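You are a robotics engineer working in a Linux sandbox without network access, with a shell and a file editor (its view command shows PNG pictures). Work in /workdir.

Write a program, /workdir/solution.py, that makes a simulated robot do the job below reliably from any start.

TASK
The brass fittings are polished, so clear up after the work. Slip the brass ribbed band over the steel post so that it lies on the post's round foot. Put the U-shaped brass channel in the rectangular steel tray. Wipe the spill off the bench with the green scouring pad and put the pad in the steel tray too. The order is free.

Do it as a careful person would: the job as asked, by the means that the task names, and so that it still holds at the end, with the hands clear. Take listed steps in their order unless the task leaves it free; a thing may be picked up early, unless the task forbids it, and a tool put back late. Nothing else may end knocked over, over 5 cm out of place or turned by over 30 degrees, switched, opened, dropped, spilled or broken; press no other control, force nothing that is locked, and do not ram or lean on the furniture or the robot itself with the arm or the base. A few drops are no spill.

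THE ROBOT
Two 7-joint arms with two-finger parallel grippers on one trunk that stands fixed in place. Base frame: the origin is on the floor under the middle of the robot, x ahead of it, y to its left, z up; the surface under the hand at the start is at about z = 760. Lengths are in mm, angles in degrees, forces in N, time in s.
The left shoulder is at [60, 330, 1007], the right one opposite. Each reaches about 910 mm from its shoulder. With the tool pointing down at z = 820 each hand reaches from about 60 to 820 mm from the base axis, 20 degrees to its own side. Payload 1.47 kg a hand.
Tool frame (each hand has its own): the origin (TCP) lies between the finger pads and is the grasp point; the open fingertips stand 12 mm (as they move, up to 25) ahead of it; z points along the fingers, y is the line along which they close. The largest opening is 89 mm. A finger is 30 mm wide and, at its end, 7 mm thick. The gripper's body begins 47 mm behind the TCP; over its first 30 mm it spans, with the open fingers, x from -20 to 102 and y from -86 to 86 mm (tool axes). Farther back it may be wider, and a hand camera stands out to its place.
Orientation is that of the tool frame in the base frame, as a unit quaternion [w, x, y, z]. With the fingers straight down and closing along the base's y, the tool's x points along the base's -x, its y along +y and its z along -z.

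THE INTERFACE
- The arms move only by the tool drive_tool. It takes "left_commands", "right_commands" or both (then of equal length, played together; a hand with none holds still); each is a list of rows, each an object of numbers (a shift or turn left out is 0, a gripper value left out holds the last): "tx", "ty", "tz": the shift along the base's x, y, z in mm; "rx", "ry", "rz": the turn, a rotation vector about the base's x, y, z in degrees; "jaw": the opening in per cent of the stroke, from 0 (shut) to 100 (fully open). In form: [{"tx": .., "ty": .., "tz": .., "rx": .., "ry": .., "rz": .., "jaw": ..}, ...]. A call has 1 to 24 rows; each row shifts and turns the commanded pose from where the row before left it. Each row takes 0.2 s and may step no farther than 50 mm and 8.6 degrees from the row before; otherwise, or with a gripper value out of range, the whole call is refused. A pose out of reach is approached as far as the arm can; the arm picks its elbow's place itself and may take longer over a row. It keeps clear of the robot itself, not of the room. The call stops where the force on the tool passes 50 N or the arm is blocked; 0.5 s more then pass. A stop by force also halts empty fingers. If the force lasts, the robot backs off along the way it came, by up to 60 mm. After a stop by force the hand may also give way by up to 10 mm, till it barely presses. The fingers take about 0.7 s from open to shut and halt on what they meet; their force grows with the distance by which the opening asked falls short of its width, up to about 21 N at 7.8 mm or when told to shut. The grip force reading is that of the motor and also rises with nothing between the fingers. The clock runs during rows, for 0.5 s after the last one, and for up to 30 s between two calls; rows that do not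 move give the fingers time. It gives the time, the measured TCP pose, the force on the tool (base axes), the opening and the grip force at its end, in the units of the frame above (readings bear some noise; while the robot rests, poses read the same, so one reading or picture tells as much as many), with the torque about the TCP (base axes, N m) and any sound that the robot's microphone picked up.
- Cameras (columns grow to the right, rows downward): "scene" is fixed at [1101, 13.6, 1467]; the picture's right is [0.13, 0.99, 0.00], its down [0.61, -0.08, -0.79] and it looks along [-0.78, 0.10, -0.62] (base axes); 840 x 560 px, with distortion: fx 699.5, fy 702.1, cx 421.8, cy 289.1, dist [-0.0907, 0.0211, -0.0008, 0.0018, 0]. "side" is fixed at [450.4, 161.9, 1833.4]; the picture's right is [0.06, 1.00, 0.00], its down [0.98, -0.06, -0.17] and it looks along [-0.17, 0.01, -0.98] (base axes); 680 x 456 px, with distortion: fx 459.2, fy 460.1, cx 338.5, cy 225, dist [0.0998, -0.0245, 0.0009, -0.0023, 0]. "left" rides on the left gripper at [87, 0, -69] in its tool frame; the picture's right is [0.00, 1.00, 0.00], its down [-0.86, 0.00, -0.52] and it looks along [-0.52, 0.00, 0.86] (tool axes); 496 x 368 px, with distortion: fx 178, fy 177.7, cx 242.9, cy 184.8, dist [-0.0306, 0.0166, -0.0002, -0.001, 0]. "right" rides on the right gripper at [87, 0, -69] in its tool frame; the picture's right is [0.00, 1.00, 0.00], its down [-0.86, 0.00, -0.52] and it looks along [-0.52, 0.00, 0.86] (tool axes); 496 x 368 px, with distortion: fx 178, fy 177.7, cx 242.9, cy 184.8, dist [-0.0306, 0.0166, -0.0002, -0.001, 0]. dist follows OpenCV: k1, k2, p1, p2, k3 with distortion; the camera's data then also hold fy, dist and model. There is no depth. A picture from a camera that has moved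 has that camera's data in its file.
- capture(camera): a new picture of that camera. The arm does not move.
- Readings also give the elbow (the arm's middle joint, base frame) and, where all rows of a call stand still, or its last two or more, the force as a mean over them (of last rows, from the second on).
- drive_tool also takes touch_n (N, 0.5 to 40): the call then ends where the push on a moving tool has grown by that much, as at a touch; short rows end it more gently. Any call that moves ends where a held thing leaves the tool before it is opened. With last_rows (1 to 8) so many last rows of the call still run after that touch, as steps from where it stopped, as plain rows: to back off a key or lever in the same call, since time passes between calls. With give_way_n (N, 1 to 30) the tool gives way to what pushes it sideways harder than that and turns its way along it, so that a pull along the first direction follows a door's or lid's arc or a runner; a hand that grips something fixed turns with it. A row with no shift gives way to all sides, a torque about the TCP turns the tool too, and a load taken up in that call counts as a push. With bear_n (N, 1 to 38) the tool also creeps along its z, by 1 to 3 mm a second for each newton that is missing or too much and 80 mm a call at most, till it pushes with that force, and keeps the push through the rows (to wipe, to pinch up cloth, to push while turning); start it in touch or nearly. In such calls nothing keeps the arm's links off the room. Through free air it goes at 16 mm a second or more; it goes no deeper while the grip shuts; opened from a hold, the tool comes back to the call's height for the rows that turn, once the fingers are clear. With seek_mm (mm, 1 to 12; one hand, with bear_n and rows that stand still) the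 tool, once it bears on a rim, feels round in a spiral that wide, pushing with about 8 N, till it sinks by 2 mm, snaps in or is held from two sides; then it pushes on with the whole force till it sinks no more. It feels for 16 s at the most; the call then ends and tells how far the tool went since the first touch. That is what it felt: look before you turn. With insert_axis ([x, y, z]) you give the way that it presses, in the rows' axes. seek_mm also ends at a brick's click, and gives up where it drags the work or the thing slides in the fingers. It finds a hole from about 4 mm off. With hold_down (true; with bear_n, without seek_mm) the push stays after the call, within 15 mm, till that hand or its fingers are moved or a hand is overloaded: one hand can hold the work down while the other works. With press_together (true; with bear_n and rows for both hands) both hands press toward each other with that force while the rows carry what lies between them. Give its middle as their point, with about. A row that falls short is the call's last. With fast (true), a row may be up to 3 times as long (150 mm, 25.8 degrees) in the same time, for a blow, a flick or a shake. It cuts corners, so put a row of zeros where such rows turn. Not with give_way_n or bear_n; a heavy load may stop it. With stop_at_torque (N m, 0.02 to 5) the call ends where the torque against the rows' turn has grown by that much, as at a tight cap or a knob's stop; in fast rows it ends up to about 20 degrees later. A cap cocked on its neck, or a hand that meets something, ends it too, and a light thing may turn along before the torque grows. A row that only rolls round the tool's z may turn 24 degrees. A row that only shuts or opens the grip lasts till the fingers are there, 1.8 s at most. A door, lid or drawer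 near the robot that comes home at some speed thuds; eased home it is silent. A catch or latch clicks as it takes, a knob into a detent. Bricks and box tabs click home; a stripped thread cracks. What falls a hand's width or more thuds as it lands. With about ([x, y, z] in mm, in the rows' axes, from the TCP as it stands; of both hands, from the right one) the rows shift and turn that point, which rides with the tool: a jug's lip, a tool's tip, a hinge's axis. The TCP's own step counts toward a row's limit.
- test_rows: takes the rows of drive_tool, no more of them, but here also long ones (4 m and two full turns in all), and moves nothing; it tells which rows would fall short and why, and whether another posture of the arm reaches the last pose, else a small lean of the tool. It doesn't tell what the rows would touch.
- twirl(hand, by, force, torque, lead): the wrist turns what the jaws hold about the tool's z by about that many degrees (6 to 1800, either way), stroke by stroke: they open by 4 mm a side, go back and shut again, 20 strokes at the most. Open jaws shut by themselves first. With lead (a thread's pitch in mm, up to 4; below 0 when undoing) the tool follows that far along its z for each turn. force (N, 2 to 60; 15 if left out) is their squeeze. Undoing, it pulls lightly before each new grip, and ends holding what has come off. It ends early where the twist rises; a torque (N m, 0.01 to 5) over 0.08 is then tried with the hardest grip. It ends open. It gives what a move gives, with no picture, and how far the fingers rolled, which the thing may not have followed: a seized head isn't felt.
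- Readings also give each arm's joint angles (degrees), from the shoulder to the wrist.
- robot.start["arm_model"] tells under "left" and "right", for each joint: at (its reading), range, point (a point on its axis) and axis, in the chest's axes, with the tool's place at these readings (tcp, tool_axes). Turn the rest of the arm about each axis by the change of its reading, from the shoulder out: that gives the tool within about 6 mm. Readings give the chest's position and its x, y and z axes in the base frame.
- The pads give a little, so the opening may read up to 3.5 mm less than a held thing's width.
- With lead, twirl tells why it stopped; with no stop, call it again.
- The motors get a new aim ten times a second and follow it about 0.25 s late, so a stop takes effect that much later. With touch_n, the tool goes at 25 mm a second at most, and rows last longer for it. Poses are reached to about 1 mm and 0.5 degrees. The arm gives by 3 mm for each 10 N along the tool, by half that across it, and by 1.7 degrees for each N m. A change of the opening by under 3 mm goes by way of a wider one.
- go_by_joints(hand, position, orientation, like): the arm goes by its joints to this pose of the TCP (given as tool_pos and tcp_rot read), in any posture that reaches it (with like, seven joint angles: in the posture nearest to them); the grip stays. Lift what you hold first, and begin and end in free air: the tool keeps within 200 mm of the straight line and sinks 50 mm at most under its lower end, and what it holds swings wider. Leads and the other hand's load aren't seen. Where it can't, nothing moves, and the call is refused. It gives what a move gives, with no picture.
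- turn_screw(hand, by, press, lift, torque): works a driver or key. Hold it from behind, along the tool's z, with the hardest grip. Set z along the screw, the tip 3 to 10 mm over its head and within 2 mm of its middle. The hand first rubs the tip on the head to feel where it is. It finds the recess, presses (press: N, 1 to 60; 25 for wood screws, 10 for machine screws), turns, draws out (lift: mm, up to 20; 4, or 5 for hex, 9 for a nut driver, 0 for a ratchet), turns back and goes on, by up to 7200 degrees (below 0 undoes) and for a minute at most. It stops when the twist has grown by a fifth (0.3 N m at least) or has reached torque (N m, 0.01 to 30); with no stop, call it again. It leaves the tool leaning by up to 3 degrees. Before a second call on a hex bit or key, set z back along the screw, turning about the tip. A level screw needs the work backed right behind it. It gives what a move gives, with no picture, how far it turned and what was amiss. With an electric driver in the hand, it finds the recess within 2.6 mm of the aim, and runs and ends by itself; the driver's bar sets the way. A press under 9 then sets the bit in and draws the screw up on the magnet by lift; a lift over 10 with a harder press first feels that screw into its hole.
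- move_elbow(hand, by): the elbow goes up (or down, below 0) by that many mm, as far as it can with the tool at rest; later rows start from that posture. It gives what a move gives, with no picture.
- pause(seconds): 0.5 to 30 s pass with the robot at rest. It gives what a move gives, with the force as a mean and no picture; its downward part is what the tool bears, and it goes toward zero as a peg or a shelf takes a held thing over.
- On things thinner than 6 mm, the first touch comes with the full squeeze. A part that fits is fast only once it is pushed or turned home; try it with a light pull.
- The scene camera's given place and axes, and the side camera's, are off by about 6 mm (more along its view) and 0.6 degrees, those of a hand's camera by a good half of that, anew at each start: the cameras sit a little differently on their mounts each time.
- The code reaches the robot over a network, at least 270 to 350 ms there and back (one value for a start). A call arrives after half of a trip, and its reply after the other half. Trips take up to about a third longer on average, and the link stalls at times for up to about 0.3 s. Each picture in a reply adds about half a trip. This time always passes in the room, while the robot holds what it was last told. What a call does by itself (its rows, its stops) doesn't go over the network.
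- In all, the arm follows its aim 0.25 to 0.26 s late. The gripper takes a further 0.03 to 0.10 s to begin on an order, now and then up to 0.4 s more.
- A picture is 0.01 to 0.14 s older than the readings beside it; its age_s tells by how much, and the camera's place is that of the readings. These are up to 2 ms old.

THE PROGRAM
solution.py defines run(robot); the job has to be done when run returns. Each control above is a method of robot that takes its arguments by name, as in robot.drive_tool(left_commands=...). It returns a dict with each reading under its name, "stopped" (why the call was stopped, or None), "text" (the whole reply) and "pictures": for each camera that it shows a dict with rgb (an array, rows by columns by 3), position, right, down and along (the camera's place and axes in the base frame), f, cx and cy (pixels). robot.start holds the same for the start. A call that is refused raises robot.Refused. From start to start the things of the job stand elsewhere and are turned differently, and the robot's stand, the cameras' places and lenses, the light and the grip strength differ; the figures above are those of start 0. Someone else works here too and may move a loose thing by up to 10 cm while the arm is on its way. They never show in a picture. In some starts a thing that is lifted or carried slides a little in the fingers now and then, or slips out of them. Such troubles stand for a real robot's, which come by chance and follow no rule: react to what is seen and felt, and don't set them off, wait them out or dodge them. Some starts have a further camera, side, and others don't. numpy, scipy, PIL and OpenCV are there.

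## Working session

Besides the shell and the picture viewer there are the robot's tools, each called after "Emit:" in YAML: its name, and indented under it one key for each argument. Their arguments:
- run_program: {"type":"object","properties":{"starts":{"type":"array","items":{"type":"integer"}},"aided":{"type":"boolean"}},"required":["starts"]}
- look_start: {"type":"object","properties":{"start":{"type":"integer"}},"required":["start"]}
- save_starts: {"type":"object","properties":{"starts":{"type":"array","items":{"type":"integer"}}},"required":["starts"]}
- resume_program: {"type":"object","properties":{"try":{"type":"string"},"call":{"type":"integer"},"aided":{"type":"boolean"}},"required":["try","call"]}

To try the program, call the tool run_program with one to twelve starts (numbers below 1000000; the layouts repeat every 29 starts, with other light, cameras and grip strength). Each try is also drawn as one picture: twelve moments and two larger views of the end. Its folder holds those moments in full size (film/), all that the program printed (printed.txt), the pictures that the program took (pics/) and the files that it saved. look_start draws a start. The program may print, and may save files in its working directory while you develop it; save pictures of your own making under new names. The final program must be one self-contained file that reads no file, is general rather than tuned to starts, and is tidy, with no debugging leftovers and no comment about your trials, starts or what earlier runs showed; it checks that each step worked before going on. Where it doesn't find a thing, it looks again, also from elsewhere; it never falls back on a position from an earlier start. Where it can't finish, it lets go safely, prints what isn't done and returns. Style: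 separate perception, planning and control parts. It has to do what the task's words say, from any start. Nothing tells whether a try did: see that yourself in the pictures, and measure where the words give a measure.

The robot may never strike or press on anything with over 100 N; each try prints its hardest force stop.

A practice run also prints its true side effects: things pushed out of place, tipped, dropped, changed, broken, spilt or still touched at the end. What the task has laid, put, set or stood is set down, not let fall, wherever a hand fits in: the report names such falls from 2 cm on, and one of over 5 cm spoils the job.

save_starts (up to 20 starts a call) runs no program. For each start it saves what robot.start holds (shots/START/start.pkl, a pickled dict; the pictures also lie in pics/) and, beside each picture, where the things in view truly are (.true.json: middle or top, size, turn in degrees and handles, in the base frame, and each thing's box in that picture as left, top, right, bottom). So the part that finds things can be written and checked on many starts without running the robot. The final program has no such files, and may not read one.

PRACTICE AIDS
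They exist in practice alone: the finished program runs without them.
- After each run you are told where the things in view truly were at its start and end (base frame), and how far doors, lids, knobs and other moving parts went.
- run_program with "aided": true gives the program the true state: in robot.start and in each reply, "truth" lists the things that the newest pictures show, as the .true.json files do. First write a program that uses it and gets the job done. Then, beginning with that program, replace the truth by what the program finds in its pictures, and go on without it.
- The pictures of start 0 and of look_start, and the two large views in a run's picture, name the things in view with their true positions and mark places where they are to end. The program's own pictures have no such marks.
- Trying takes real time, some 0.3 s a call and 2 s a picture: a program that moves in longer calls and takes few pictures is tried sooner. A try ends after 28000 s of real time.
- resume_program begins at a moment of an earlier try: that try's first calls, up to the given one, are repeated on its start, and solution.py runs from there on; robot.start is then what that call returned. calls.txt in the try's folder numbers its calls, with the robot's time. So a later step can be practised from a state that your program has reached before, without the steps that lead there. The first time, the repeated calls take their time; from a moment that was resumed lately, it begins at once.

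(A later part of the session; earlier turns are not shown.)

```bash
cd /workdir && cat src/d_plan.py
```

```text
# ======================================================================================
# Planning
# ======================================================================================

SHOULDER = np.array([60.0, 330.0, 1007.0])
TRAVEL_Z = BENCH_Z + POST_HEIGHT + 65       # the empty hand passes over the post at this height
CARRY_Z = BENCH_Z + TRAY_HEIGHT + 15        # the underside of a load passes over the low things at this height
CLUTTER_HEIGHT = 40.0
BAND_PICK_TILT, BAND_THREAD_TILT = 43.0, 47.0       # the hand has to lean this far to get past the post
BAND_AHEAD, POST_AHEAD = 1.5, 4.5                   # of the TCP, along the hand's yaw
PAD_BITE = 44.0
PAD_HANG = 60.0
MOST_STRAIN = 600.0


@dataclass(frozen=True)
class Pose:
    """A tool pose. The camera trails behind along yaw, which isn't wrapped; tilt leans the tool back over it."""
    position: np.ndarray
    yaw: float
    tilt: float = 0.0

    @property
    def axes(self):
        return turn("ZY", (self.yaw, 180 - self.tilt))

    def carry(self, points):
        return self.position + np.asarray(points, float) @ self.axes.T

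    def shifted(self, offset):
        return replace(self, position=self.position + offset)

    def raised(self, by):
        return self.shifted(np.array([0, 0, by]))

    def at_height(self, z):
        return self.raised(z - self.position[2])

    def towards(self, other, share):
        return Pose(self.position + share * (other.position - self.position),
                    self.yaw + share * (other.yaw - self.yaw), self.tilt + share * (other.tilt - self.tilt))

    def holding(self, thing):
        """The thing in the tool's frame."""
        return Thing((thing.position - self.position) @ self.axes, self.axes.T @ thing.axes, thing.score)

    def placing(self, held):
        """A thing that is given in the tool's frame, in the base frame."""
        return Thing(self.carry(held.position), self.axes @ held.axes, held.score)


@dataclass(frozen=True)
class Grasp:
    name: str
    pose: Pose
    opening: float
    width: float


def bearing(vector):
    return float(np.degrees(np.arctan2(vector[1], vector[0])))


def pose_at(position, yaw, tilt=0.0):
    """The pose with its yaw wound the way that the last joint can follow."""
    outward = bearing(position - SHOULDER)
    return Pose(np.asarray(position, float), outward - (outward - yaw) % 360, tilt)


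def interpolate(poses, step, angle=6.0):
    """The poses after the first, with others put in between so that no step is longer than given."""
    path = []
    for a, b in zip(poses, poses[1:]):
        count = int(np.ceil(max(np.linalg.norm(b.position - a.position) / step,
                                np.hypot(b.yaw - a.yaw, b.tilt - a.tilt) / angle, 1e-6)))
        path += [a.towards(b, (i + 1) / count) for i in range(count)]
    return path


def wrist_point(pose):
    along = pose.axes[:, 2]
    inward = np.r_[(SHOULDER - pose.position)[:2], 0]
    inward -= along * (inward @ along)
    return pose.position - 247 * along + 76 * inward / np.linalg.norm(inward)


def strain(pose):
    """A cost that grows as the arm comes near the end of its reach or of the last joint's range."""
    wrist = wrist_point(pose) - SHOULDER
    twist = pose.yaw - bearing(pose.position - SHOULDER)
    excess = (np.linalg.norm(wrist) - 605, 230 - np.hypot(*wrist[:2]), 1.5 * (twist + 60), 1.5 * (-300 - twist))
    return float(np.sum(np.maximum(excess, 0) ** 2)) / 2


def within_reach(pose):
    """The pose, drawn in towards the shoulder if the arm can't get there."""
    while np.linalg.norm(wrist_point(pose) - SHOULDER) > 620:
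        pose = pose.shifted(-5 * heading(bearing(pose.position - SHOULDER)))
    return pose


HAND_BODY = np.concatenate([box_surface((-22, -55, -77), (22, 55, -47)),
                            box_surface((-38, -52, -150), (38, 52, -77), 15),
                            box_surface((-56, -17, -125), (-38, 17, -82)),
                            box_surface((20, -24, -100), (98, 24, -66)),
                            box_surface((98, -24, -100), (108, 24, -82)),
                            [46 * heading(yaw) - (0, 0, z) for yaw in range(0, 360, 20) for z in range(150, 290, 20)]])
WRIST_BODY = np.array([62 * turn("yz", (pitch, yaw))[:, 0] for pitch in range(-75, 90, 30) for yaw in range(0, 360, 30)])


def hand_points(opening):
    """Points on the surface of the hand, in the tool's frame."""
    half, tip = opening / 2, fingertip_reach(opening)
    finger = np.concatenate([box_surface((-15, half, tip - 30), (15, half + 8, tip)),
                             box_surface((-15, half, tip - 45), (15, half + 18, tip - 28)),
                             box_surface((-15, half + 15, -100), (15, half + 42, tip - 54))])
    return np.concatenate([HAND_BODY, finger, finger * (1, -1, 1)])


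def depth_under(points, tilt):
    """How far the lowest of these points of the tool's frame lies under the TCP."""
    return -Pose(np.zeros(3), 0.0, tilt).carry(points)[:, 2].min()


def fingertip_depth(opening, tilt):
    return depth_under([(side, 0, fingertip_reach(opening)) for side in (-15, 15)], tilt)


def load_points(name, held):
    """Points on the outside of a held thing, in the tool's frame."""
    corners = SHAPES[name].reshape(-1, 3)
    return held.carry(box_surface(corners.min(axis=0), corners.max(axis=0)) if name != "band" else corners[::2])


def pad_points(depth):
    """Points around the pinched pad, whose wings reach this far beyond the TCP."""
    return box_surface((-PAD_WIDTH / 2, -PAD_LENGTH / 2, 15), (PAD_WIDTH / 2, PAD_LENGTH / 2, depth))


class Obstacles:
    """The things on the bench as upright prisms, each with a weight for how much it matters to stay clear."""

    def __init__(self, scene, *ignored):
        self.grid, self.post = scene.grid, scene.post
        cells, from_post = self.grid.points(BENCH_Z), self.grid.distance(scene.post.position)
        prisms = {"post": (from_post < POST_RADIUS, POST_HEIGHT, 4.0),
                  "foot": (from_post < FOOT_RADIUS, FOOT_HEIGHT, 0.5),
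                  "tray": (inside_tray(scene.tray, cells, -2) & ~inside_tray(scene.tray, cells, 6), TRAY_HEIGHT, 1.0),
                  "clutter": (scene.clutter, CLUTTER_HEIGHT, 0.3)}
        for name, shape in SHAPES.items():
            if scene.things[name] is not None:
                points = scene.things[name].carry(shape)
                prisms[name] = (footprint(self.grid, points), points[..., 2].max() - BENCH_Z, 1.0)
        self.names = [name for name in prisms if name not in ignored]
        masks, heights, weights = zip(*(prisms[name] for name in self.names))
        self.distances = np.stack([self._signed_distance(mask) for mask in masks], -1)
        self.tops, self.weights = BENCH_Z + np.array(heights), np.array(weights)

    def _signed_distance(self, mask):
        outside, inside = (np.minimum(cv2.distanceTransform(m.astype(np.uint8), cv2.DIST_L2, 5), 400)
                           for m in (~mask, mask))
        return (outside - inside) * self.grid.step

    def gaps(self, pose, points):
        """The distance of the hand, with these points, from each prism; negative inside."""
        points = np.concatenate([pose.carry(points), wrist_point(pose) + WRIST_BODY])
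        cells = np.clip(np.round((points[:, :2] - self.grid.low) / self.grid.step).astype(int),
                        0, np.array(self.grid.shape) - 1)
        beside, above = self.distances[cells[:, 0], cells[:, 1]], points[:, 2:] - self.tops
        apart = np.hypot(np.maximum(beside, 0), np.maximum(above, 0)) + np.minimum(np.maximum(beside, above), 0)
        return apart.min(axis=0)

    def clearance(self, pose, points):
        """The least gap, leaving out the clutter, whose height is only a guess."""
        return min(gap for name, gap in zip(self.names, self.gaps(pose, points)) if name != "clutter")

    def crowding(self, pose, points, comfortable=22.0):
        return float(self.weights @ np.maximum(comfortable - self.gaps(pose, points), 0) ** 2)


def cheapest(options):
    """The option with the least cost among (cost, option) pairs, or None."""
    return min(options, key=lambda pair: pair[0], default=(0, None))[1]


def choose_grasp(grasps, obstacles):
    """The best of some (dislike, grasp) pairs that the hand fits into, with nothing else between the fingers."""
    options = []
    for dislike, grasp in grasps:
        points, half, tip = hand_points(grasp.opening), grasp.opening / 2, fingertip_reach(grasp.width)
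        enclosed = box_surface((-15, -half, tip - 30), (15, half, tip), 4)
        if strain(grasp.pose) < MOST_STRAIN and obstacles.clearance(grasp.pose, np.r_[points, enclosed]) > 1:
            options.append((dislike + strain(grasp.pose) + obstacles.crowding(grasp.pose, points), grasp))
    return cheapest(options)


def plan_channel_grasp(scene):
    """Across the walls if the hand fits in that way, else from end to end."""
    channel = scene.things["channel"]
    heights = channel.carry(SHAPES["channel"])[..., 2]
    holds = [(12 * abs(shift), 1, (shift, 0, -14), CHANNEL_WIDTH) for shift in (0, -12, 12)]
    holds.append((900, 0, (0, 20, -12), CHANNEL_LENGTH))
    grasps = []
    for (dislike, axis, spot, width), side, tilt in itertools.product(holds, (90, -90), (0, 15, -15)):
        closing = channel.axes[:, axis]
        if abs(closing[2]) < 0.2:
            z = max(heights.min() + fingertip_depth(width, tilt) + 0.5, heights.max() - 30)
            pose = pose_at(np.r_[channel.carry(spot)[:2], z], bearing(closing) + side, tilt)
            grasps.append((dislike + 25 * abs(tilt) + 0.2 * abs(pose.yaw + 150),
                           Grasp("channel", pose, min(width + 20, FULL_OPENING), width)))
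    return choose_grasp(grasps, Obstacles(scene, "channel", "foot"))


def plan_band_grasp(scene):
    """Across the band's diameter, with the tool at the slant to it that threading needs."""
    band = scene.things["band"]
    if band.axes[2, 2] > 0.5:
        z = band.position[2] - BAND_HEIGHT / 2 + fingertip_depth(2 * BAND_RADIUS, BAND_PICK_TILT) + 1.0
        poses = [pose_at(np.r_[band.position[:2], z] - BAND_AHEAD * heading(yaw), yaw, BAND_PICK_TILT)
                 for yaw in range(0, 360, 10)]
    else:
        poses = [pose_at(band.position + 7 * heading(yaw), yaw, BAND_PICK_TILT - 90)
                 for yaw in (bearing(band.axes[:, 2]), bearing(-band.axes[:, 2]))]
    return choose_grasp([(abs(pose.yaw + 80), Grasp("band", pose, FULL_OPENING, 2 * BAND_RADIUS)) for pose in poses],
                        Obstacles(scene, "band", "foot"))


def plan_pad_grasp(scene):
    """A pinch, if possible upright and along the pad's length, a little towards the end with less clutter around it."""
    pad = scene.things["pad"]
    along = heading(pad.yaw)
    ends = [np.sum(scene.clutter & (scene.grid.distance(pad.position + side * along * PAD_LENGTH / 2) < 60))
            for side in (1, -1)]
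    spot = pad.position + 12 * along * (1 if ends[0] < ends[1] else -1)
    top = floor_height(spot, scene.post, scene.tray) + PAD_THICKNESS
    grasps = []
    for side, tilt in itertools.product((90, -90, 0, 180), (0.0, 20.0, -20.0)):
        pose = pose_at(np.r_[spot[:2], top + fingertip_depth(PAD_BITE, tilt)], pad.yaw + side, tilt)
        grasps.append((abs(pose.yaw + 90) + 50 * abs(tilt) + (1000 if side % 180 == 0 else 0),
                       Grasp("pad", pose, PAD_BITE, 1.5 * PAD_THICKNESS)))
    return choose_grasp(grasps, Obstacles(scene, "pad", "foot"))


def plan_drag(scene, name):
    """The first and last pose for the shut fingers to draw a thing to a freer place, or None."""
    thing, obstacles, points = scene.things[name], Obstacles(scene, name), hand_points(0)
    body = np.array([45 * heading(yaw) + (0, 0, fingertip_reach(0)) for yaw in range(0, 360, 15)])
    options = []
    for way, twist, lead in itertools.product(range(0, 360, 15), range(0, 360, 90), (0, 12, 24)):
        spot = thing.position + lead * heading(way)
        start = pose_at(np.r_[spot[:2], floor_height(spot, scene.post, scene.tray) + fingertip_reach(0)], way + twist)
        path = [start.shifted(distance * heading(way)) for distance in np.linspace(0, 60, 5)]
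        if all(strain(pose) < MOST_STRAIN and obstacles.clearance(pose, points) > 3 for pose in path):
            cost = sum(obstacles.crowding(pose, np.r_[points, body], 35) for pose in path[2:]) + 10 * lead
            cost += 5 * max(scene.edge + 70 - path[-1].position[0], 0) ** 2 + strain(path[-1])
            options.append((cost + 0.2 * abs(start.yaw + 150), (start, path[-1])))
    return cheapest(options)


def plan_tray_place(scene, grasp, load, tilt):
    """Where to set a load down in the tray, or None; the first of the two goes to the near end and leaves room."""
    tray, obstacles = scene.tray, Obstacles(scene, grasp.name)
    points = np.concatenate([hand_points(grasp.opening), load])
    first = not scene.in_tray("pad" if grasp.name == "channel" else "channel")
    near_end = np.sign(tray.axes[:, 0] @ (SHOULDER - tray.position))
    options = []
    for along, across, quarter, lean in itertools.product(range(-80, 81, 10), range(-40, 41, 10), range(4), (0, 10, 20)):
        pose = pose_at(tray.carry((along, across, depth_under(load, tilt - lean))), tray.yaw + 90 * quarter, tilt - lean)
        if max(strain(pose), strain(pose.raised(75))) < MOST_STRAIN:
            dislike = strain(pose) + 0.3 * abs(pose.yaw + 170) + 0.5 * abs(across) + 20 * lean
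            dislike += 3 * (80 - along * near_end) if first else 0
            options.append((dislike + obstacles.crowding(pose, points, 24), pose))
    return cheapest(options)


def plan_threading(scene):
    """The pose in which the held band lies on the post's foot."""
    obstacles, points = Obstacles(scene, "post", "foot", "band"), hand_points(FULL_OPENING)
    z = scene.post.position[2] + fingertip_depth(2 * BAND_RADIUS, BAND_THREAD_TILT)
    poses = [pose_at(np.r_[scene.post.position[:2], z] - POST_AHEAD * heading(yaw), yaw, BAND_THREAD_TILT)
             for yaw in range(0, 360, 5)]
    return cheapest([(abs(pose.yaw + 80) + strain(pose) + obstacles.crowding(pose, points), pose) for pose in poses])


def plan_strokes(scene, wet, points, z):
    """A zigzag over the wet points, along the fold of the pad, and held back where the hand would meet something."""
    obstacles, middle = Obstacles(scene, "pad"), np.r_[wet.mean(axis=0)[:2], z]
    options = []
    for yaw in range(0, 360, 15):
        along, across = ((wet - middle) @ heading(yaw + side) for side in (0, 90))
        lanes = np.linspace(across.min() - 4, across.max() + 4, int(np.ptp(across) / 14) + 3)
        start, poses, cost = pose_at(middle, yaw), [], 0.0
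        for i, lane in enumerate(lanes):
            reach = along[np.abs(across - lane) < max(25, np.abs(across - lane).min() + 1)]
            end = start.shifted(lane * heading(yaw + 90) + (reach.max() + 8 if i % 2 else reach.min() - 8) * heading(yaw))
            share = next((s for s in np.linspace(1, 0, 11) if obstacles.clearance(start.towards(end, s), points) > 8), 0)
            poses.append(start.towards(end, share))
            cost += obstacles.crowding(end, points) + strain(end)
        options.append((cost / len(lanes) + 0.2 * abs(start.yaw + 90), poses))
    return cheapest(options)


def around_post(start, goal, post, radius):
    """Poses that lead from start to goal outside a circle about the post, on the robot's side of it."""
    def on_circle(pose, angle):
        return replace(pose, position=np.r_[(post.position + radius * heading(angle))[:2], pose.position[2]])

    angles = [bearing(pose.position - post.position) % 360 for pose in (start, goal)]
    spans = [flat_distance(pose.position, post.position) for pose in (start, goal)]
    first, last = (on_circle(pose, angle) if span < radius else pose
                   for pose, angle, span in zip((start, goal), angles, spans))
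    way = np.sign(angles[1] - angles[0])
    meets, leaves = (angle + sign * way * np.degrees(np.arccos(min(radius / span, 1)))
                     for angle, span, sign in zip(angles, spans, (1, -1)))
    arc = np.linspace(meets, leaves, int(abs(leaves - meets) / 15) + 2) if (leaves - meets) * way > 0 else []
    places = np.array([first.position, *(on_circle(first, angle).position for angle in arc), last.position])
    covered = np.r_[0, np.cumsum(np.linalg.norm(np.diff(places, axis=0), axis=1) + 1e-6)]
    return [replace(first.towards(last, share), position=place)
            for share, place in zip(covered / covered[-1], places)] + [goal]


def plan_route(start, goal, points, obstacles):
    """Poses that lead from start to goal at their height if the post leaves room for that, else over the post."""
    wanted = min(14, obstacles.clearance(start, points) - 2, obstacles.clearance(goal, points) - 2)
    for route in ([goal], *(around_post(start, goal, obstacles.post, radius) for radius in (130, 155, 185))):
        path = interpolate([start, *route], 10)
        if all(obstacles.clearance(pose, points) >= wanted and strain(pose) < 1500 for pose in path):
            return route
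    over = BENCH_Z + POST_HEIGHT + 25 + start.position[2] - start.carry(points)[:, 2].min()
    return [within_reach(start.at_height(over)), within_reach(goal.at_height(over)), goal]


def plan_inspection(scene, middle, points):
    """Two poses from which the camera, looking past the hanging pad, covers the bench around the given place."""
    obstacles = Obstacles(scene, "pad")
    pairs = [[pose_at(middle + ahead * heading(yaw), yaw) for ahead in (15, 115)] for yaw in range(0, 360, 15)]
    return cheapest([(sum(obstacles.crowding(pose, points) + strain(pose) + abs(pose.yaw + 90)
                          + max(scene.edge + 50 - pose.position[0], 0) ** 2 for pose in pair), pair) for pair in pairs])
```

```bash
cd /workdir && cat src/e_control.py
```

```text
# ======================================================================================
# Control
# ======================================================================================

PARKED = Pose(np.array([300.0, -680.0, 1150.0]), -100)
SURVEY = [Pose(np.array(place, float), yaw) for place, yaw in (
    ((480, 520, 1060), -20), ((450, 330, 1010), -90), ((450, -120, 1060), -150), ((500, 200, 1030), -190),
    ((480, 420, 1010), -180))]
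WIDER_SURVEY = [Pose(np.array(place, float), yaw) for place, yaw in (
    ((420, 640, 1040), -200), ((620, 400, 1020), -90), ((560, 0, 1020), -100), ((340, 20, 1020), -260))]
ATTEMPTS = 5
TOUCH_FORCE, DRAG_FORCE, PAD_FORCE = 4.0, 3.0, 8.0
HEAVIEST = 3.3      # none of the things to be carried weighs that many N
DRY_AREA = 30       # wet square mm that count as wiped


class Setback(Exception):
    """A step hasn't gone as planned, and the bench has to be looked over anew."""


class Awkward(Setback):
    """A thing can't be taken the way it lies."""


def row(shift, rotation):
    values = np.r_[shift, Rotation.from_matrix(rotation).as_rotvec(degrees=True)]
    return dict(zip(("tx", "ty", "tz", "rx", "ry", "rz"), map(float, values)))


class Hand:
    """One arm with its gripper; pose is where it was last told to be."""

    def __init__(self, robot, side):
        self.robot, self.side = robot, side
        self.readings = dict(robot.start)
        self.pose = Pose(self.position, bearing(-self.axes[:, 0]))

    @property
    def position(self):
        return np.array(self.readings[self.side + "_tool_pos"], float)

    @property
    def axes(self):
        return Rotation.from_quat(np.roll(self.readings[self.side + "_tcp_rot"], -1)).as_matrix()

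    @property
    def opening(self):
        return self.readings[self.side + "_opening"]

    @property
    def joints(self):
        return self.readings[self.side + "_joint angles"]

    def holds(self, width):
        return max(width - 7, 1.5) < self.opening < width + 7 and self.readings[self.side + "_grasp_force"] > 6

    def weigh(self):
        self.drive([{}] * 4)
        return -self.readings[self.side + "_wrist_force"][2]

    def drive(self, rows, **options):
        """Plays the rows and tells why they were stopped, if they were."""
        for first in range(0, len(rows), 24):
            self.readings = self.robot.drive_tool(**{self.side + "_commands": rows[first:first + 24]}, **options)
            if self.readings["stopped"]:
                return self.readings["stopped"]
        return None

    def try_move(self, *poses, step=40.0, **options):
        """Moves through the poses and tells why it didn't get to the last one, if it didn't."""
        path = [self.pose, *interpolate([self.pose, *poses], step)]
        rows = [row(b.position - a.position, b.axes @ a.axes.T) for a, b in zip(path, path[1:])]
        stopped = self.drive(rows, **options)
        self.pose = path[-1].at_height(self.position[2]) if "bear_n" in options else path[-1]
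        if not stopped and np.linalg.norm(self.position - self.pose.position) > 15:
            stopped = "it fell short"
        if stopped:
            nearest = min(interpolate(path, 1.0, 0.5), key=lambda pose: np.linalg.norm(pose.position - self.position)
                          + 60 * np.linalg.norm(pose.axes - self.axes))
            self.pose = replace(nearest, position=self.position)
        return stopped

    def move(self, *poses, **options):
        stopped = self.try_move(*poses, **options)
        if stopped:
            raise Setback(f"the hand was stopped: {stopped}")

    def feel_down(self, z, beyond=0.0):
        """Sinks to the height z and a little beyond, or to the first touch, and tells how far above z it has ended."""
        near = self.pose.at_height(z + 9)
        if self.pose.position[2] <= near.position[2] or not self.try_move(near, step=5.0, touch_n=TOUCH_FORCE):
            self.settle()
            self.try_move(self.pose.at_height(z - beyond), step=1.5, touch_n=TOUCH_FORCE)
        return self.position[2] - z

    def arrive(self, pose):
        """Moves to the pose, slowly at the end, and takes out any offset that earlier stops have left."""
        distance = np.linalg.norm(pose.position - self.pose.position)
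        if distance > 30:
            self.move(pose.towards(self.pose, 15 / distance))
        self.move(pose, step=6.0)
        self.settle()

    def settle(self):
        for _ in range(3):
            shift, rotation = self.pose.position - self.position, self.pose.axes @ self.axes.T
            angle = np.degrees(Rotation.from_matrix(rotation).magnitude())
            if np.linalg.norm(shift) > 25 or angle > 8:
                raise Setback("the hand isn't where it was sent")
            if np.linalg.norm(shift) < 1.3 and angle < 0.7:
                return
            self.drive([row(shift, rotation), {}])

    def swing_to(self, pose, like):
        quaternion = np.roll(Rotation.from_matrix(pose.axes).as_quat(), 1)
        self.readings = self.robot.go_by_joints(hand=self.side, position=pose.position.tolist(),
                                                orientation=quaternion.tolist(), like=[float(v) for v in like])
        self.pose = pose if not self.readings["stopped"] else replace(pose, position=self.position)

    def grip(self, opening):
        self.drive([{"jaw": float(min(100 * opening / FULL_OPENING, 100))}])

    def pinch(self):
        """Shuts the fingers while they bear down, which gathers a soft thing into a fold."""
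        self.drive([{}] * 3 + [{"jaw": 0}] + [{}] * 3, bear_n=PAD_FORCE)
        self.pose = self.pose.at_height(self.position[2])

    def rise(self, z=TRAVEL_Z):
        """Goes straight up, as far as the reach allows that, and then stands the tool upright."""
        if self.pose.position[2] < z - 1:
            self.move(self.pose.at_height(max(self.pose.position[2], CARRY_Z + 45)), within_reach(self.pose.at_height(z)))
        if self.pose.tilt:
            self.move(within_reach(replace(self.pose, tilt=0.0)))


class Job:
    """The steps of the job, each of which checks its own outcome and raises Setback where that is amiss."""

    def __init__(self, robot):
        self.robot = robot
        self.hand = Hand(robot, "left")
        self.corrections = {}
        self.scene = None
        self.grasp = None           # by which the thing in the hand was taken
        self.dragged = set()
        self.spill_area = None
        self.wiped = False

    # ---- looking ----

    def look(self, camera="left"):
        picture = self.robot.capture(camera=camera)["pictures"][camera]
        hand = (self.hand.position, self.hand.axes, self.hand.opening) if camera == "left" else None
        return View(camera, picture, self.corrections.get(camera, np.zeros(6)), hand)

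    def look_from(self, poses):
        views = []
        for pose in poses:
            self.hand.move(pose)
            views.append(self.look())
        return views

    def survey(self):
        """Looks the whole bench over, and from further places too if something doesn't show."""
        first = SURVEY[0]
        outward = bearing(first.position - SHOULDER)
        self.hand.rise(first.position[2])
        self.hand.grip(FULL_OPENING)
        self.hand.swing_to(first, like=(-outward, 0, 0, 105, 0, 78, 180 + first.yaw - outward))
        views = [self.look(), *self.look_from(SURVEY[1:]), self.look("scene")]
        if not self.corrections:
            self.corrections = calibrate(views)
            views = [view.corrected(self.corrections[view.name]) for view in views]
        self.scene = Scene(views)
        if None in self.scene.things.values() or (self.scene.spill is None and self.spill_area is None):
            self.scene = Scene(views + self.look_from(WIDER_SURVEY))
        if self.scene.spill is not None:
            self.wiped = False
            known = [] if self.spill_area is None else [self.spill_area]
            self.spill_area = np.concatenate(known + [self.scene.spill])

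    def recheck(self, name, views):
        """Whether the views show the post or the tray somewhere else than it was; the scene then follows them."""
        before = self.scene.things[name]
        after = self.scene.find(name, views, before.position)
        if after is not None and has_moved(name, before, after):
            return True
        self.scene.things[name] = before
        return False

    def look_at(self, name):
        """Finds a thing anew from right above it."""
        place = self.scene.things[name].position
        self.hand.rise()
        self.hand.move(within_reach(pose_at(np.r_[place[:2], TRAVEL_Z], bearing(place - SHOULDER) - 90)))
        views = [self.look()]
        if self.scene.find(name, views, place) is None:
            raise Setback(f"the {name} is no longer where it was")
        self.recheck("post", views + [self.look("scene")])
        return self.scene.things[name]

    # ---- taking and carrying ----

    def hover_over(self, pose, opening):
        hover = pose.at_height(max(CARRY_Z + 28, pose.position[2] + 50))
        self.hand.grip(opening)
        self.hand.move(within_reach(hover.at_height(TRAVEL_Z)))
        self.hand.arrive(hover)

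    def reach_for(self, name, plan):
        """Brings the open hand over a thing and gives the grasp, once a close look has borne the plan out."""
        thing = self.look_at(name)
        grasp = plan(self.scene)
        if grasp is None:
            raise Awkward(f"the hand has no room at the {name}")
        self.hover_over(grasp.pose, grasp.opening)
        if name not in self.dragged:
            view = past_post([self.look()], self.scene.post)[0]
            seen = find_pad([view], thing.position) if name == "pad" else refit_brass(name, view, thing)
            if seen.score < self.scene.LEAST_SCORE[name] - 0.1 or has_moved(name, thing, seen):
                raise Awkward(f"from close by the {name} doesn't lie as it seemed to")
        return grasp

    def draw_clear(self, name):
        """Draws a thing away from what crowds or props it, unless it has just been moved anyway."""
        before = self.scene.things[name]
        if has_moved(name, before, self.look_at(name)):
            return
        way = plan_drag(self.scene, name)
        self.dragged.add(name)
        if way is not None:
            start, end = way
            self.hover_over(start.raised(20), 0)
            self.hand.feel_down(start.position[2] + 2)
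            self.hand.move(end.at_height(self.hand.pose.position[2]), step=3.0, bear_n=DRAG_FORCE)

    def take(self, name, plan):
        """Takes a brass thing, lifts it to the carrying height and gives its place in the tool's frame."""
        grasp = self.reach_for(name, plan)
        if self.hand.feel_down(grasp.pose.position[2]) > 4:
            raise Awkward(f"the fingers met something above the {name}")
        self.hand.grip(0)
        self.grasp, thing = grasp, self.scene.things[name]
        if not self.hand.holds(grasp.width):
            raise Awkward(f"the fingers didn't close on the {name} as they should")
        held = self.hand.pose.holding(thing)
        self.lift(self.hand.pose.raised(CARRY_Z - thing.carry(SHAPES[name])[..., 2].min()))
        return held

    def lift(self, pose):
        self.carry(pose, step=12.0)
        if self.hand.weigh() > HEAVIEST:
            raise Awkward(f"more than the {self.grasp.name} has come up")

    def carry(self, *poses, step=25.0, **options):
        stopped = self.hand.try_move(*poses, step=step, **options)
        self.check_hold()
        if stopped:
            raise Setback(f"the hand was stopped: {stopped}")

    def check_hold(self):
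        if not self.hand.holds(self.grasp.width):
            raise Setback(f"the {self.grasp.name} has slipped from the fingers")

    def carry_to(self, goal, load):
        points = np.concatenate([hand_points(self.hand.opening), load])
        self.carry(*plan_route(self.hand.pose, goal, points, Obstacles(self.scene, self.grasp.name, "clutter")))

    def let_go(self):
        self.hand.grip(self.grasp.opening)
        self.grasp = None

    def put_in_tray(self, carried, laid):
        """Carries the load to the tray and sets it down; its points in the air and on the floor may differ."""
        name, tilt = self.grasp.name, self.hand.pose.tilt
        for _ in range(3):
            place = plan_tray_place(self.scene, self.grasp, laid, tilt)
            if place is None:
                raise Setback("the tray is out of reach")
            self.carry_to(place.at_height(CARRY_Z + depth_under(carried, place.tilt)), carried)
            if not self.recheck("tray", [self.look(), self.look("scene")]):
                break
        above_floor = self.hand.feel_down(place.position[2], 12)
        self.check_hold()
        if above_floor > 22:
            raise Setback(f"the {name} met something above the tray's floor")
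        self.let_go()
        self.hand.move(self.hand.pose.raised(30), step=8.0)
        self.hand.rise()
        if self.scene.find(name, [self.look()], place.position) is None or not self.scene.in_tray(name):
            raise Setback(f"the {name} doesn't show in the tray")

    def recover(self):
        """Frees the hand. A load goes back to where it was taken if it is still held well, else straight down."""
        failures = contextlib.suppress(Setback, self.robot.Refused)
        if self.grasp is not None:
            origin = self.grasp.pose
            with failures:
                if self.hand.holds(self.grasp.width) and flat_distance(origin.position, self.hand.position) > 10:
                    height = TRAVEL_Z + 15 if self.grasp.name == "band" else CARRY_Z + PAD_HANG
                    self.carry(within_reach(self.hand.pose.at_height(height)), step=12.0)
                    self.carry_to(origin.at_height(height), pad_points(PAD_HANG - 15))
            with failures:
                if self.hand.opening > 1:
                    self.hand.feel_down(origin.position[2], 12)
            self.let_go()
        with failures:
            self.hand.rise()

    # ---- the steps ----

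    def stow_channel(self):
        load = load_points("channel", self.take("channel", plan_channel_grasp))
        self.put_in_tray(load, load)

    def thread_band(self):
        held = self.take("band", plan_band_grasp)
        held = replace(held, axes=Pose(np.zeros(3), 0.0, BAND_PICK_TILT).axes.T)
        height, over_post = CARRY_Z + depth_under(load_points("band", held), BAND_THREAD_TILT), BENCH_Z + POST_HEIGHT + 42
        for _ in range(3):
            seat = plan_threading(self.scene)
            before_post = seat.shifted(-130 * heading(seat.yaw))
            self.carry_to(before_post.at_height(height), load_points("band", held))
            self.carry(before_post.at_height(over_post))
            height = over_post
            if not self.recheck("post", [self.look(), self.look("scene")]):
                break
        self.lower_band(held, seat, over_post)
        self.let_go()
        self.hand.move(self.hand.pose.shifted(np.array([0, 0, 12]) - 12 * heading(seat.yaw)), step=5.0)
        self.hand.rise()
        self.hand.move(replace(before_post.at_height(TRAVEL_Z), tilt=0.0))
        if self.scene.find("band", [self.look()], self.scene.post.position) is None or not self.scene.band_on_post():
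            raise Setback("the band doesn't show on the post's foot")

    def lower_band(self, held, seat, over_post):
        """Centres the band over the post, by how it is seen to sit in the fingers, and lowers it onto the foot."""
        for _ in range(3):
            self.carry(seat.at_height(over_post), step=12.0)
            self.hand.settle()
            band = refit_held_band(self.look(), self.hand.pose.placing(held))
            ahead = (band.position - self.hand.pose.position) @ heading(seat.yaw)
            if band.score < 0.25 or band.axes[2, 2] < np.cos(np.radians(14)) or not -5 < ahead < 14:
                raise Setback("the band has slid too far in the fingers")
            self.carry(self.hand.pose.shifted((POST_AHEAD - max(ahead + 3, 2)) * heading(seat.yaw)), step=5.0)
            above_foot = self.hand.feel_down(seat.position[2], 10)
            self.check_hold()
            if above_foot < 14:
                return
            self.carry(self.hand.pose.at_height(over_post), step=6.0)
        raise Setback("the band doesn't go down the post")

    def take_pad(self):
        grasp = self.reach_for("pad", plan_pad_grasp)
        if not -10 < self.hand.feel_down(grasp.pose.position[2], 12) < 20:
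            raise Awkward("the fingers didn't come to rest on the pad")
        self.hand.pinch()
        self.grasp = replace(grasp, width=float(np.clip(self.hand.opening, 7, 20)))
        self.lift(self.hand.pose.at_height(CARRY_Z + PAD_HANG))
        self.hand.settle()

    def wet_spots(self):
        """Looks at the place of the spill from close by, past the hanging pad."""
        middle = np.r_[self.spill_area.mean(axis=0)[:2], CARRY_Z + PAD_HANG + 30]
        load, views = pad_points(PAD_HANG), []
        for pose in plan_inspection(self.scene, middle, np.r_[hand_points(self.hand.opening), load]):
            self.carry_to(pose, load)
            views.append(self.look().without_pad())
        wet, seen = self.scene.wet_spots(views, self.spill_area)
        if seen < 0.8:
            raise Setback("the place of the spill can't be seen")
        return wet

    def wipe(self):
        z = BENCH_Z + fingertip_reach(self.hand.opening) + PAD_THICKNESS
        points = np.concatenate([hand_points(self.hand.opening), pad_points(30)])
        wet = self.wet_spots()
        for _ in range(4):
            if len(wet) < DRY_AREA:
                break
            strokes = plan_strokes(self.scene, wet, points, z)
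            self.carry_to(strokes[0].at_height(CARRY_Z + PAD_HANG), pad_points(PAD_HANG))
            if self.hand.feel_down(z, 10) > 20:
                raise Setback("the pad met something above the spill")
            for end in strokes[1:]:
                self.carry(end.at_height(self.hand.pose.position[2]), step=10.0, bear_n=PAD_FORCE)
            self.carry(self.hand.pose.at_height(CARRY_Z + PAD_HANG), step=10.0)
            self.hand.settle()
            wet = self.wet_spots()
        self.wiped = len(wet) < DRY_AREA

    def wipe_and_stow_pad(self):
        self.take_pad()
        if not self.wiped and self.spill_area is not None:
            self.wipe()
        self.put_in_tray(pad_points(PAD_HANG), pad_points(fingertip_reach(self.hand.opening) + PAD_THICKNESS))

    # ---- the whole ----

    def undone(self):
        """What the last survey has shown to be left to do, by the thing that it concerns."""
        scene = self.scene
        if scene is None or scene.post is None or scene.tray is None:
            return {"post": "the post and the tray haven't both been found, so the job isn't known to be done"}
        parts = (("channel", scene.in_tray("channel"), "the channel isn't in the tray"),
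                 ("band", scene.band_on_post(), "the band isn't on the post"),
                 ("pad", scene.in_tray("pad"), "the pad isn't in the tray"),
                 ("spill", self.wiped, "the spill isn't known to be wiped up"))
        return {name: text for name, done, text in parts if not done}

    def attempt(self, name):
        step = {"channel": self.stow_channel, "band": self.thread_band, "pad": self.wipe_and_stow_pad}[name]
        try:
            step()
        except Awkward:
            self.recover()
            self.draw_clear(name)
            raise

    def work(self):
        """Surveys the bench and does what is left, until a survey shows nothing more that can be done."""
        attempts = dict.fromkeys(("channel", "band", "pad"), 0)
        for _ in range(len(attempts) * ATTEMPTS + 2):
            try:
                self.survey()
                needed = set(self.undone())
                if "spill" in needed and self.spill_area is not None:
                    needed.add("pad")
                possible = [name for name in attempts
                            if name in needed and self.scene.things[name] is not None and attempts[name] < ATTEMPTS]
                if not possible:
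                    return
                for name in possible:
                    attempts[name] += 1
                    self.attempt(name)
            except (Setback, self.robot.Refused) as setback:
                print(f"Setback: {setback}")
                self.recover()


def run(robot):
    right = Hand(robot, "right")
    right.swing_to(PARKED, like=right.joints)
    job = Job(robot)
    job.work()
    print("\n".join(f"Not done: {text}." for text in job.undone().values()) or "The job is done.")
```

```bash
cd /workdir && cat devtail.py sc_a.py sc_none.py build.sh vm.py ed.py pdev.py vv.py; for s in 14 29 31; do echo ==== $s; cat runs/012_start$s/printed.txt | head -40; done
```

```text
# ---- development only ----
import pickle as _pk, time as _tm, traceback as _tb
np.set_printoptions(precision=1, suppress=True, linewidth=200)
_LOG = open("log.txt", "w", buffering=1)
_DROP = []
_S = {"n": 0, "truth": {}, "t": 0}
_NAMES = {"post": "ring post", "tray": "steel tray", "band": "brass ribbed band", "channel": "brass channel", "pad": "scouring pad"}
def _log(*a): print(*a, file=_LOG)
def _truth(rep):
    for t in rep.get("truth") or []:
        if "centre" in t and t["name"] in _NAMES.values():
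            old = _S["truth"].get(t["name"])
            if old is None or np.abs(np.subtract(old["centre"], t["centre"])).max() > 2:
                _log("      TRUTH", t["name"], t["centre"], t.get("yaw"))
            _S["truth"][t["name"]] = t
_S["job"] = None; _S["rows"] = 0
def _fuzz(r, k):
    job = _S["job"]
    if not _DROP or job is None or job.grasp is None or job.grasp.name != _DROP[0]: return None
    rows = k["left_commands"]; p = job.hand.position
    for i, row_ in enumerate(rows):
        p = p + [row_.get(a, 0) for a in ("tx", "ty", "tz")]
        if _DROP[1](p, job):
            r.drive_tool(**{**k, "left_commands": rows[:i + 1]})
            extra = _DROP[2] if len(_DROP) > 2 else []
            r.drive_tool(left_commands=extra + [{}, {"jaw": 100}])
            rep = dict(r.drive_tool(left_commands=[{"jaw": 0}, {"jaw": 0}]))
            rep["stopped"] = "the held thing left the tool"; rep["left_grasp_force"] = 0.0
            _log("DROPPED", _DROP[0], p); _DROP.clear()
            return rep
class _Robot:
    def __init__(s, r):
        s._r = r; s.start = r.start; s.Refused = r.Refused; _truth(r.start)
        if "left_tool_pos" not in s.start: s.start = r.pause(seconds=0.5)
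    def __getattr__(s, name):
        def call(**k):
            _S["n"] += 1
            if name == "drive_tool" and "left_commands" in k:
                rep = _fuzz(s._r, k)
                if rep is not None: return rep
            try: rep = getattr(s._r, name)(**k)
            except Exception as e:
                _log(_S["n"], name, "REFUSED", e); raise
            if name == "capture":
                _log(_S["n"], "capture", k["camera"]); _truth(rep)
            elif "left_tool_pos" in rep:
                rows = k.get("left_commands", [])
                _log(_S["n"], f"t={rep['time']:.0f}", name[:5], len(rows), {a: b for a, b in k.items() if a.endswith("_n")} or "",
                     [r["jaw"] for r in rows if "jaw" in r] or "", np.array(rep["left_tool_pos"]), "F", np.array(rep["left_wrist_force"]),
                     "op", rep["left_opening"], rep["left_grasp_force"], np.round(rep["left_joint angles"]).astype(int), (rep["stopped"] or "")[:130],
                     *[l[:150] for l in rep["text"].split("\n") if "sound" in l or "hear" in l])
            return rep
        return call
def _err(name, t):
    T = _S["truth"].get(_NAMES[name])
    if t is None: return "None"
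    s = f"{t.position} yaw {t.yaw:.0f} up {t.axes[2,2]:.2f} s={t.score:.2f}"
    if T: s += f" ERR {t.position - T['centre']} {(t.yaw - T.get('yaw', 0) + 90) % 180 - 90:.0f}"
    return s
def _wrap(owner, name, after):
    f = owner[name] if isinstance(owner, dict) else getattr(owner, name)
    def g(*a, **k):
        t = _tm.process_time(); r = f(*a, **k); after(r, _tm.process_time() - t, *a, **k); return r
    owner.__setitem__(name, g) if isinstance(owner, dict) else setattr(owner, name, g)
_G = globals()
_wrap(Scene, "find", lambda r, t, s, name, *a: _log(f"   find {name} {_err(name, r)} [{t:.1f}s]"))
_wrap(_G, "refit_brass", lambda r, t, kind, *a: _log(f"   refit {kind} {_err(kind, r)}"))
_wrap(_G, "find_pad", lambda r, t, *a: _log(f"   find_pad {_err('pad', r)}"))
_wrap(_G, "refit_held_band", lambda r, t, v, b: _log(f"   held {_err('band', r)} moved {(r.position - b.position) @ b.axes} turned {Rotation.from_matrix(b.axes.T @ r.axes).as_rotvec(degrees=True)}"))
_wrap(Scene, "wet_spots", lambda r, t, *a: _log(f"   wet {len(r[0])} seen {r[1]:.2f}"))
_wrap(Scene, "find_spill", lambda r, t, s, *a: _log("   spill", None if s.spill is None else (len(s.spill) * 6.25, s.spill.mean(0)), "edge", s.edge))
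for _n in [n for n in _G if n.startswith("plan_") or n == "calibrate"]:
    _wrap(_G, _n, lambda r, t, *a, _n=_n, **k: _log(f"   {_n} [{t:.1f}s]", str(r).replace("position=array", "").replace("np.float64", "")[:330]))
_wrap(Job, "look", lambda r, t, *a: _pk.dump((r.name, r.picture, r.hand, a[0].corrections.get(r.name)), open(f"v_{_S['n']:03d}_{r.name}.pkl", "wb")))
_init = Setback.__init__
Setback.__init__ = lambda s, m: (_log("SETBACK", m), _init(s, m))[1]
_wrap(Job, "__init__", lambda r, t, job, *a: _S.update(job=job))
_ONLY = []
_undone = Job.undone
Job.undone = lambda s: {k: v for k, v in _undone(s).items() if not _ONLY or k in _ONLY}
def _rng(robot): return np.random.default_rng(int(np.asarray(robot.start["pictures"]["scene"]["rgb"]).sum()))
_run = run
def run(robot):
    _DROP[:] = _scenario(robot)
    try: _run(_Robot(robot))
    except Exception:
        _log(_tb.format_exc()); raise
def _scenario(robot):
    global ATTEMPTS
    ATTEMPTS = 3
    _ONLY[:] = ["channel"]
    d = _rng(robot).uniform(-40, 10)
    return ["channel", lambda p, job: bool(inside_tray(job.scene.tray, p, d))]
def _scenario(robot): return []
#!/bin/sh
cat src/a_*.py src/b_*.py src/c_*.py src/d_*.py src/e_*.py > final.py
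if [ "$1" = dev ]; then cat final.py devtail.py ${2:-sc_none.py} > solution.py; else cp final.py solution.py; fi
python3 -c "import solution" && wc -l solution.py
from vv import *
# python3 vm.py run:n,n run:n ...
ims=[];labs=[]
for a in sys.argv[1:]:
    run,ns=a.split(':')
    for n in ns.split(','):
        ims.append(cv2.resize(bgr(view(run,int(n))),(496,368),interpolation=cv2.INTER_AREA));labs.append(f'{run[4:]}:{n}')
cv2.imwrite('viz/a.png',mont(ims,3,1,labs))
def sub(f,a,b):
    f='src/'+f; s=open(f).read(); assert a in s,(f,a); open(f,'w').write(s.replace(a,b))
def between(f,a,b,new):
    f='src/'+f; s=open(f).read(); i=s.index(a); j=s.index(b,i) if b else len(s); open(f,'w').write(s[:i]+new+s[j:])
A,B,C,D,E='a_common.py','b_view.py','c_find.py','d_plan.py','e_control.py'
import sys,time,glob,pickle,json,os
from mont import mont
exec(open('src/a_common.py').read()+''.join(open(f).read() for f in sorted(glob.glob('src/[bcde]_*.py'))))
np.set_printoptions(precision=2,suppress=True,linewidth=160)
import dev
def handpose(pic,opening=89):
    A=np.array([pic['right'],pic['down'],pic['along']]).T
    B=np.array([[0,1,0],[-0.856,0,-0.517],[-0.517,0,0.856]]).T
    R=Rotation.from_matrix(A@B.T).as_matrix()
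    return np.array(pic['position'])-R@[86.8,0,-69.6],R,opening
def getviews(run,opening=89):
    V={}
    for f in sorted(glob.glob(f'runs/{run}/cap_*.pkl')):
        r=pickle.load(open(f,'rb'));n,p=list(r['pictures'].items())[0]
        V[os.path.basename(f)[7:-4]]=View(n,p,hand=handpose(p,opening) if n=='left' else None)
    return V
def bgr(v): return np.ascontiguousarray(v.picture['rgb'][...,::-1])
def calibrated(s):
    V=getviews(f'006_start{s}')
    f=f'viz/cal{s}.pkl'
    if not os.path.exists(f): pickle.dump(calibrate([V[k] for k in V if k[-2]=='s']),open(f,'wb'))
    c=pickle.load(open(f,'rb'))
    return {k:v.corrected(c[v.name]) for k,v in V.items()}
STARTS=[1,2,4,5,14,16]
from pdev import *
def loadview(f):
    n,p,h,c=pickle.load(open(f,'rb'))
    return View(n,p,np.zeros(6) if c is None else c,h)
def view(run,n): return loadview(glob.glob(f'runs/{run}/v_{n:03d}_*.pkl')[0])
if __name__=='__main__':
    run=sys.argv[1];ns=[int(a) for a in sys.argv[2].split(',')]
    ims=[cv2.resize(bgr(view(run,n)),(496,368),interpolation=cv2.INTER_AREA) for n in ns]
    cv2.imwrite('viz/a.png',mont(ims,3,1,ns))
==== 14
Setback: the channel has slipped from the fingers
Setback: the hand has no room at the channel
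Setback: the hand has no room at the channel
Not done: the channel isn't in the tray.
==== 29
Setback: the channel has slipped from the fingers
Setback: the hand has no room at the channel
Setback: the fingers didn't close on the channel as they should
Not done: the channel isn't in the tray.
==== 31
Setback: the channel has slipped from the fingers
Setback: the hand has no room at the channel
Setback: the fingers didn't close on the channel as they should
Not done: the channel isn't in the tray.
```

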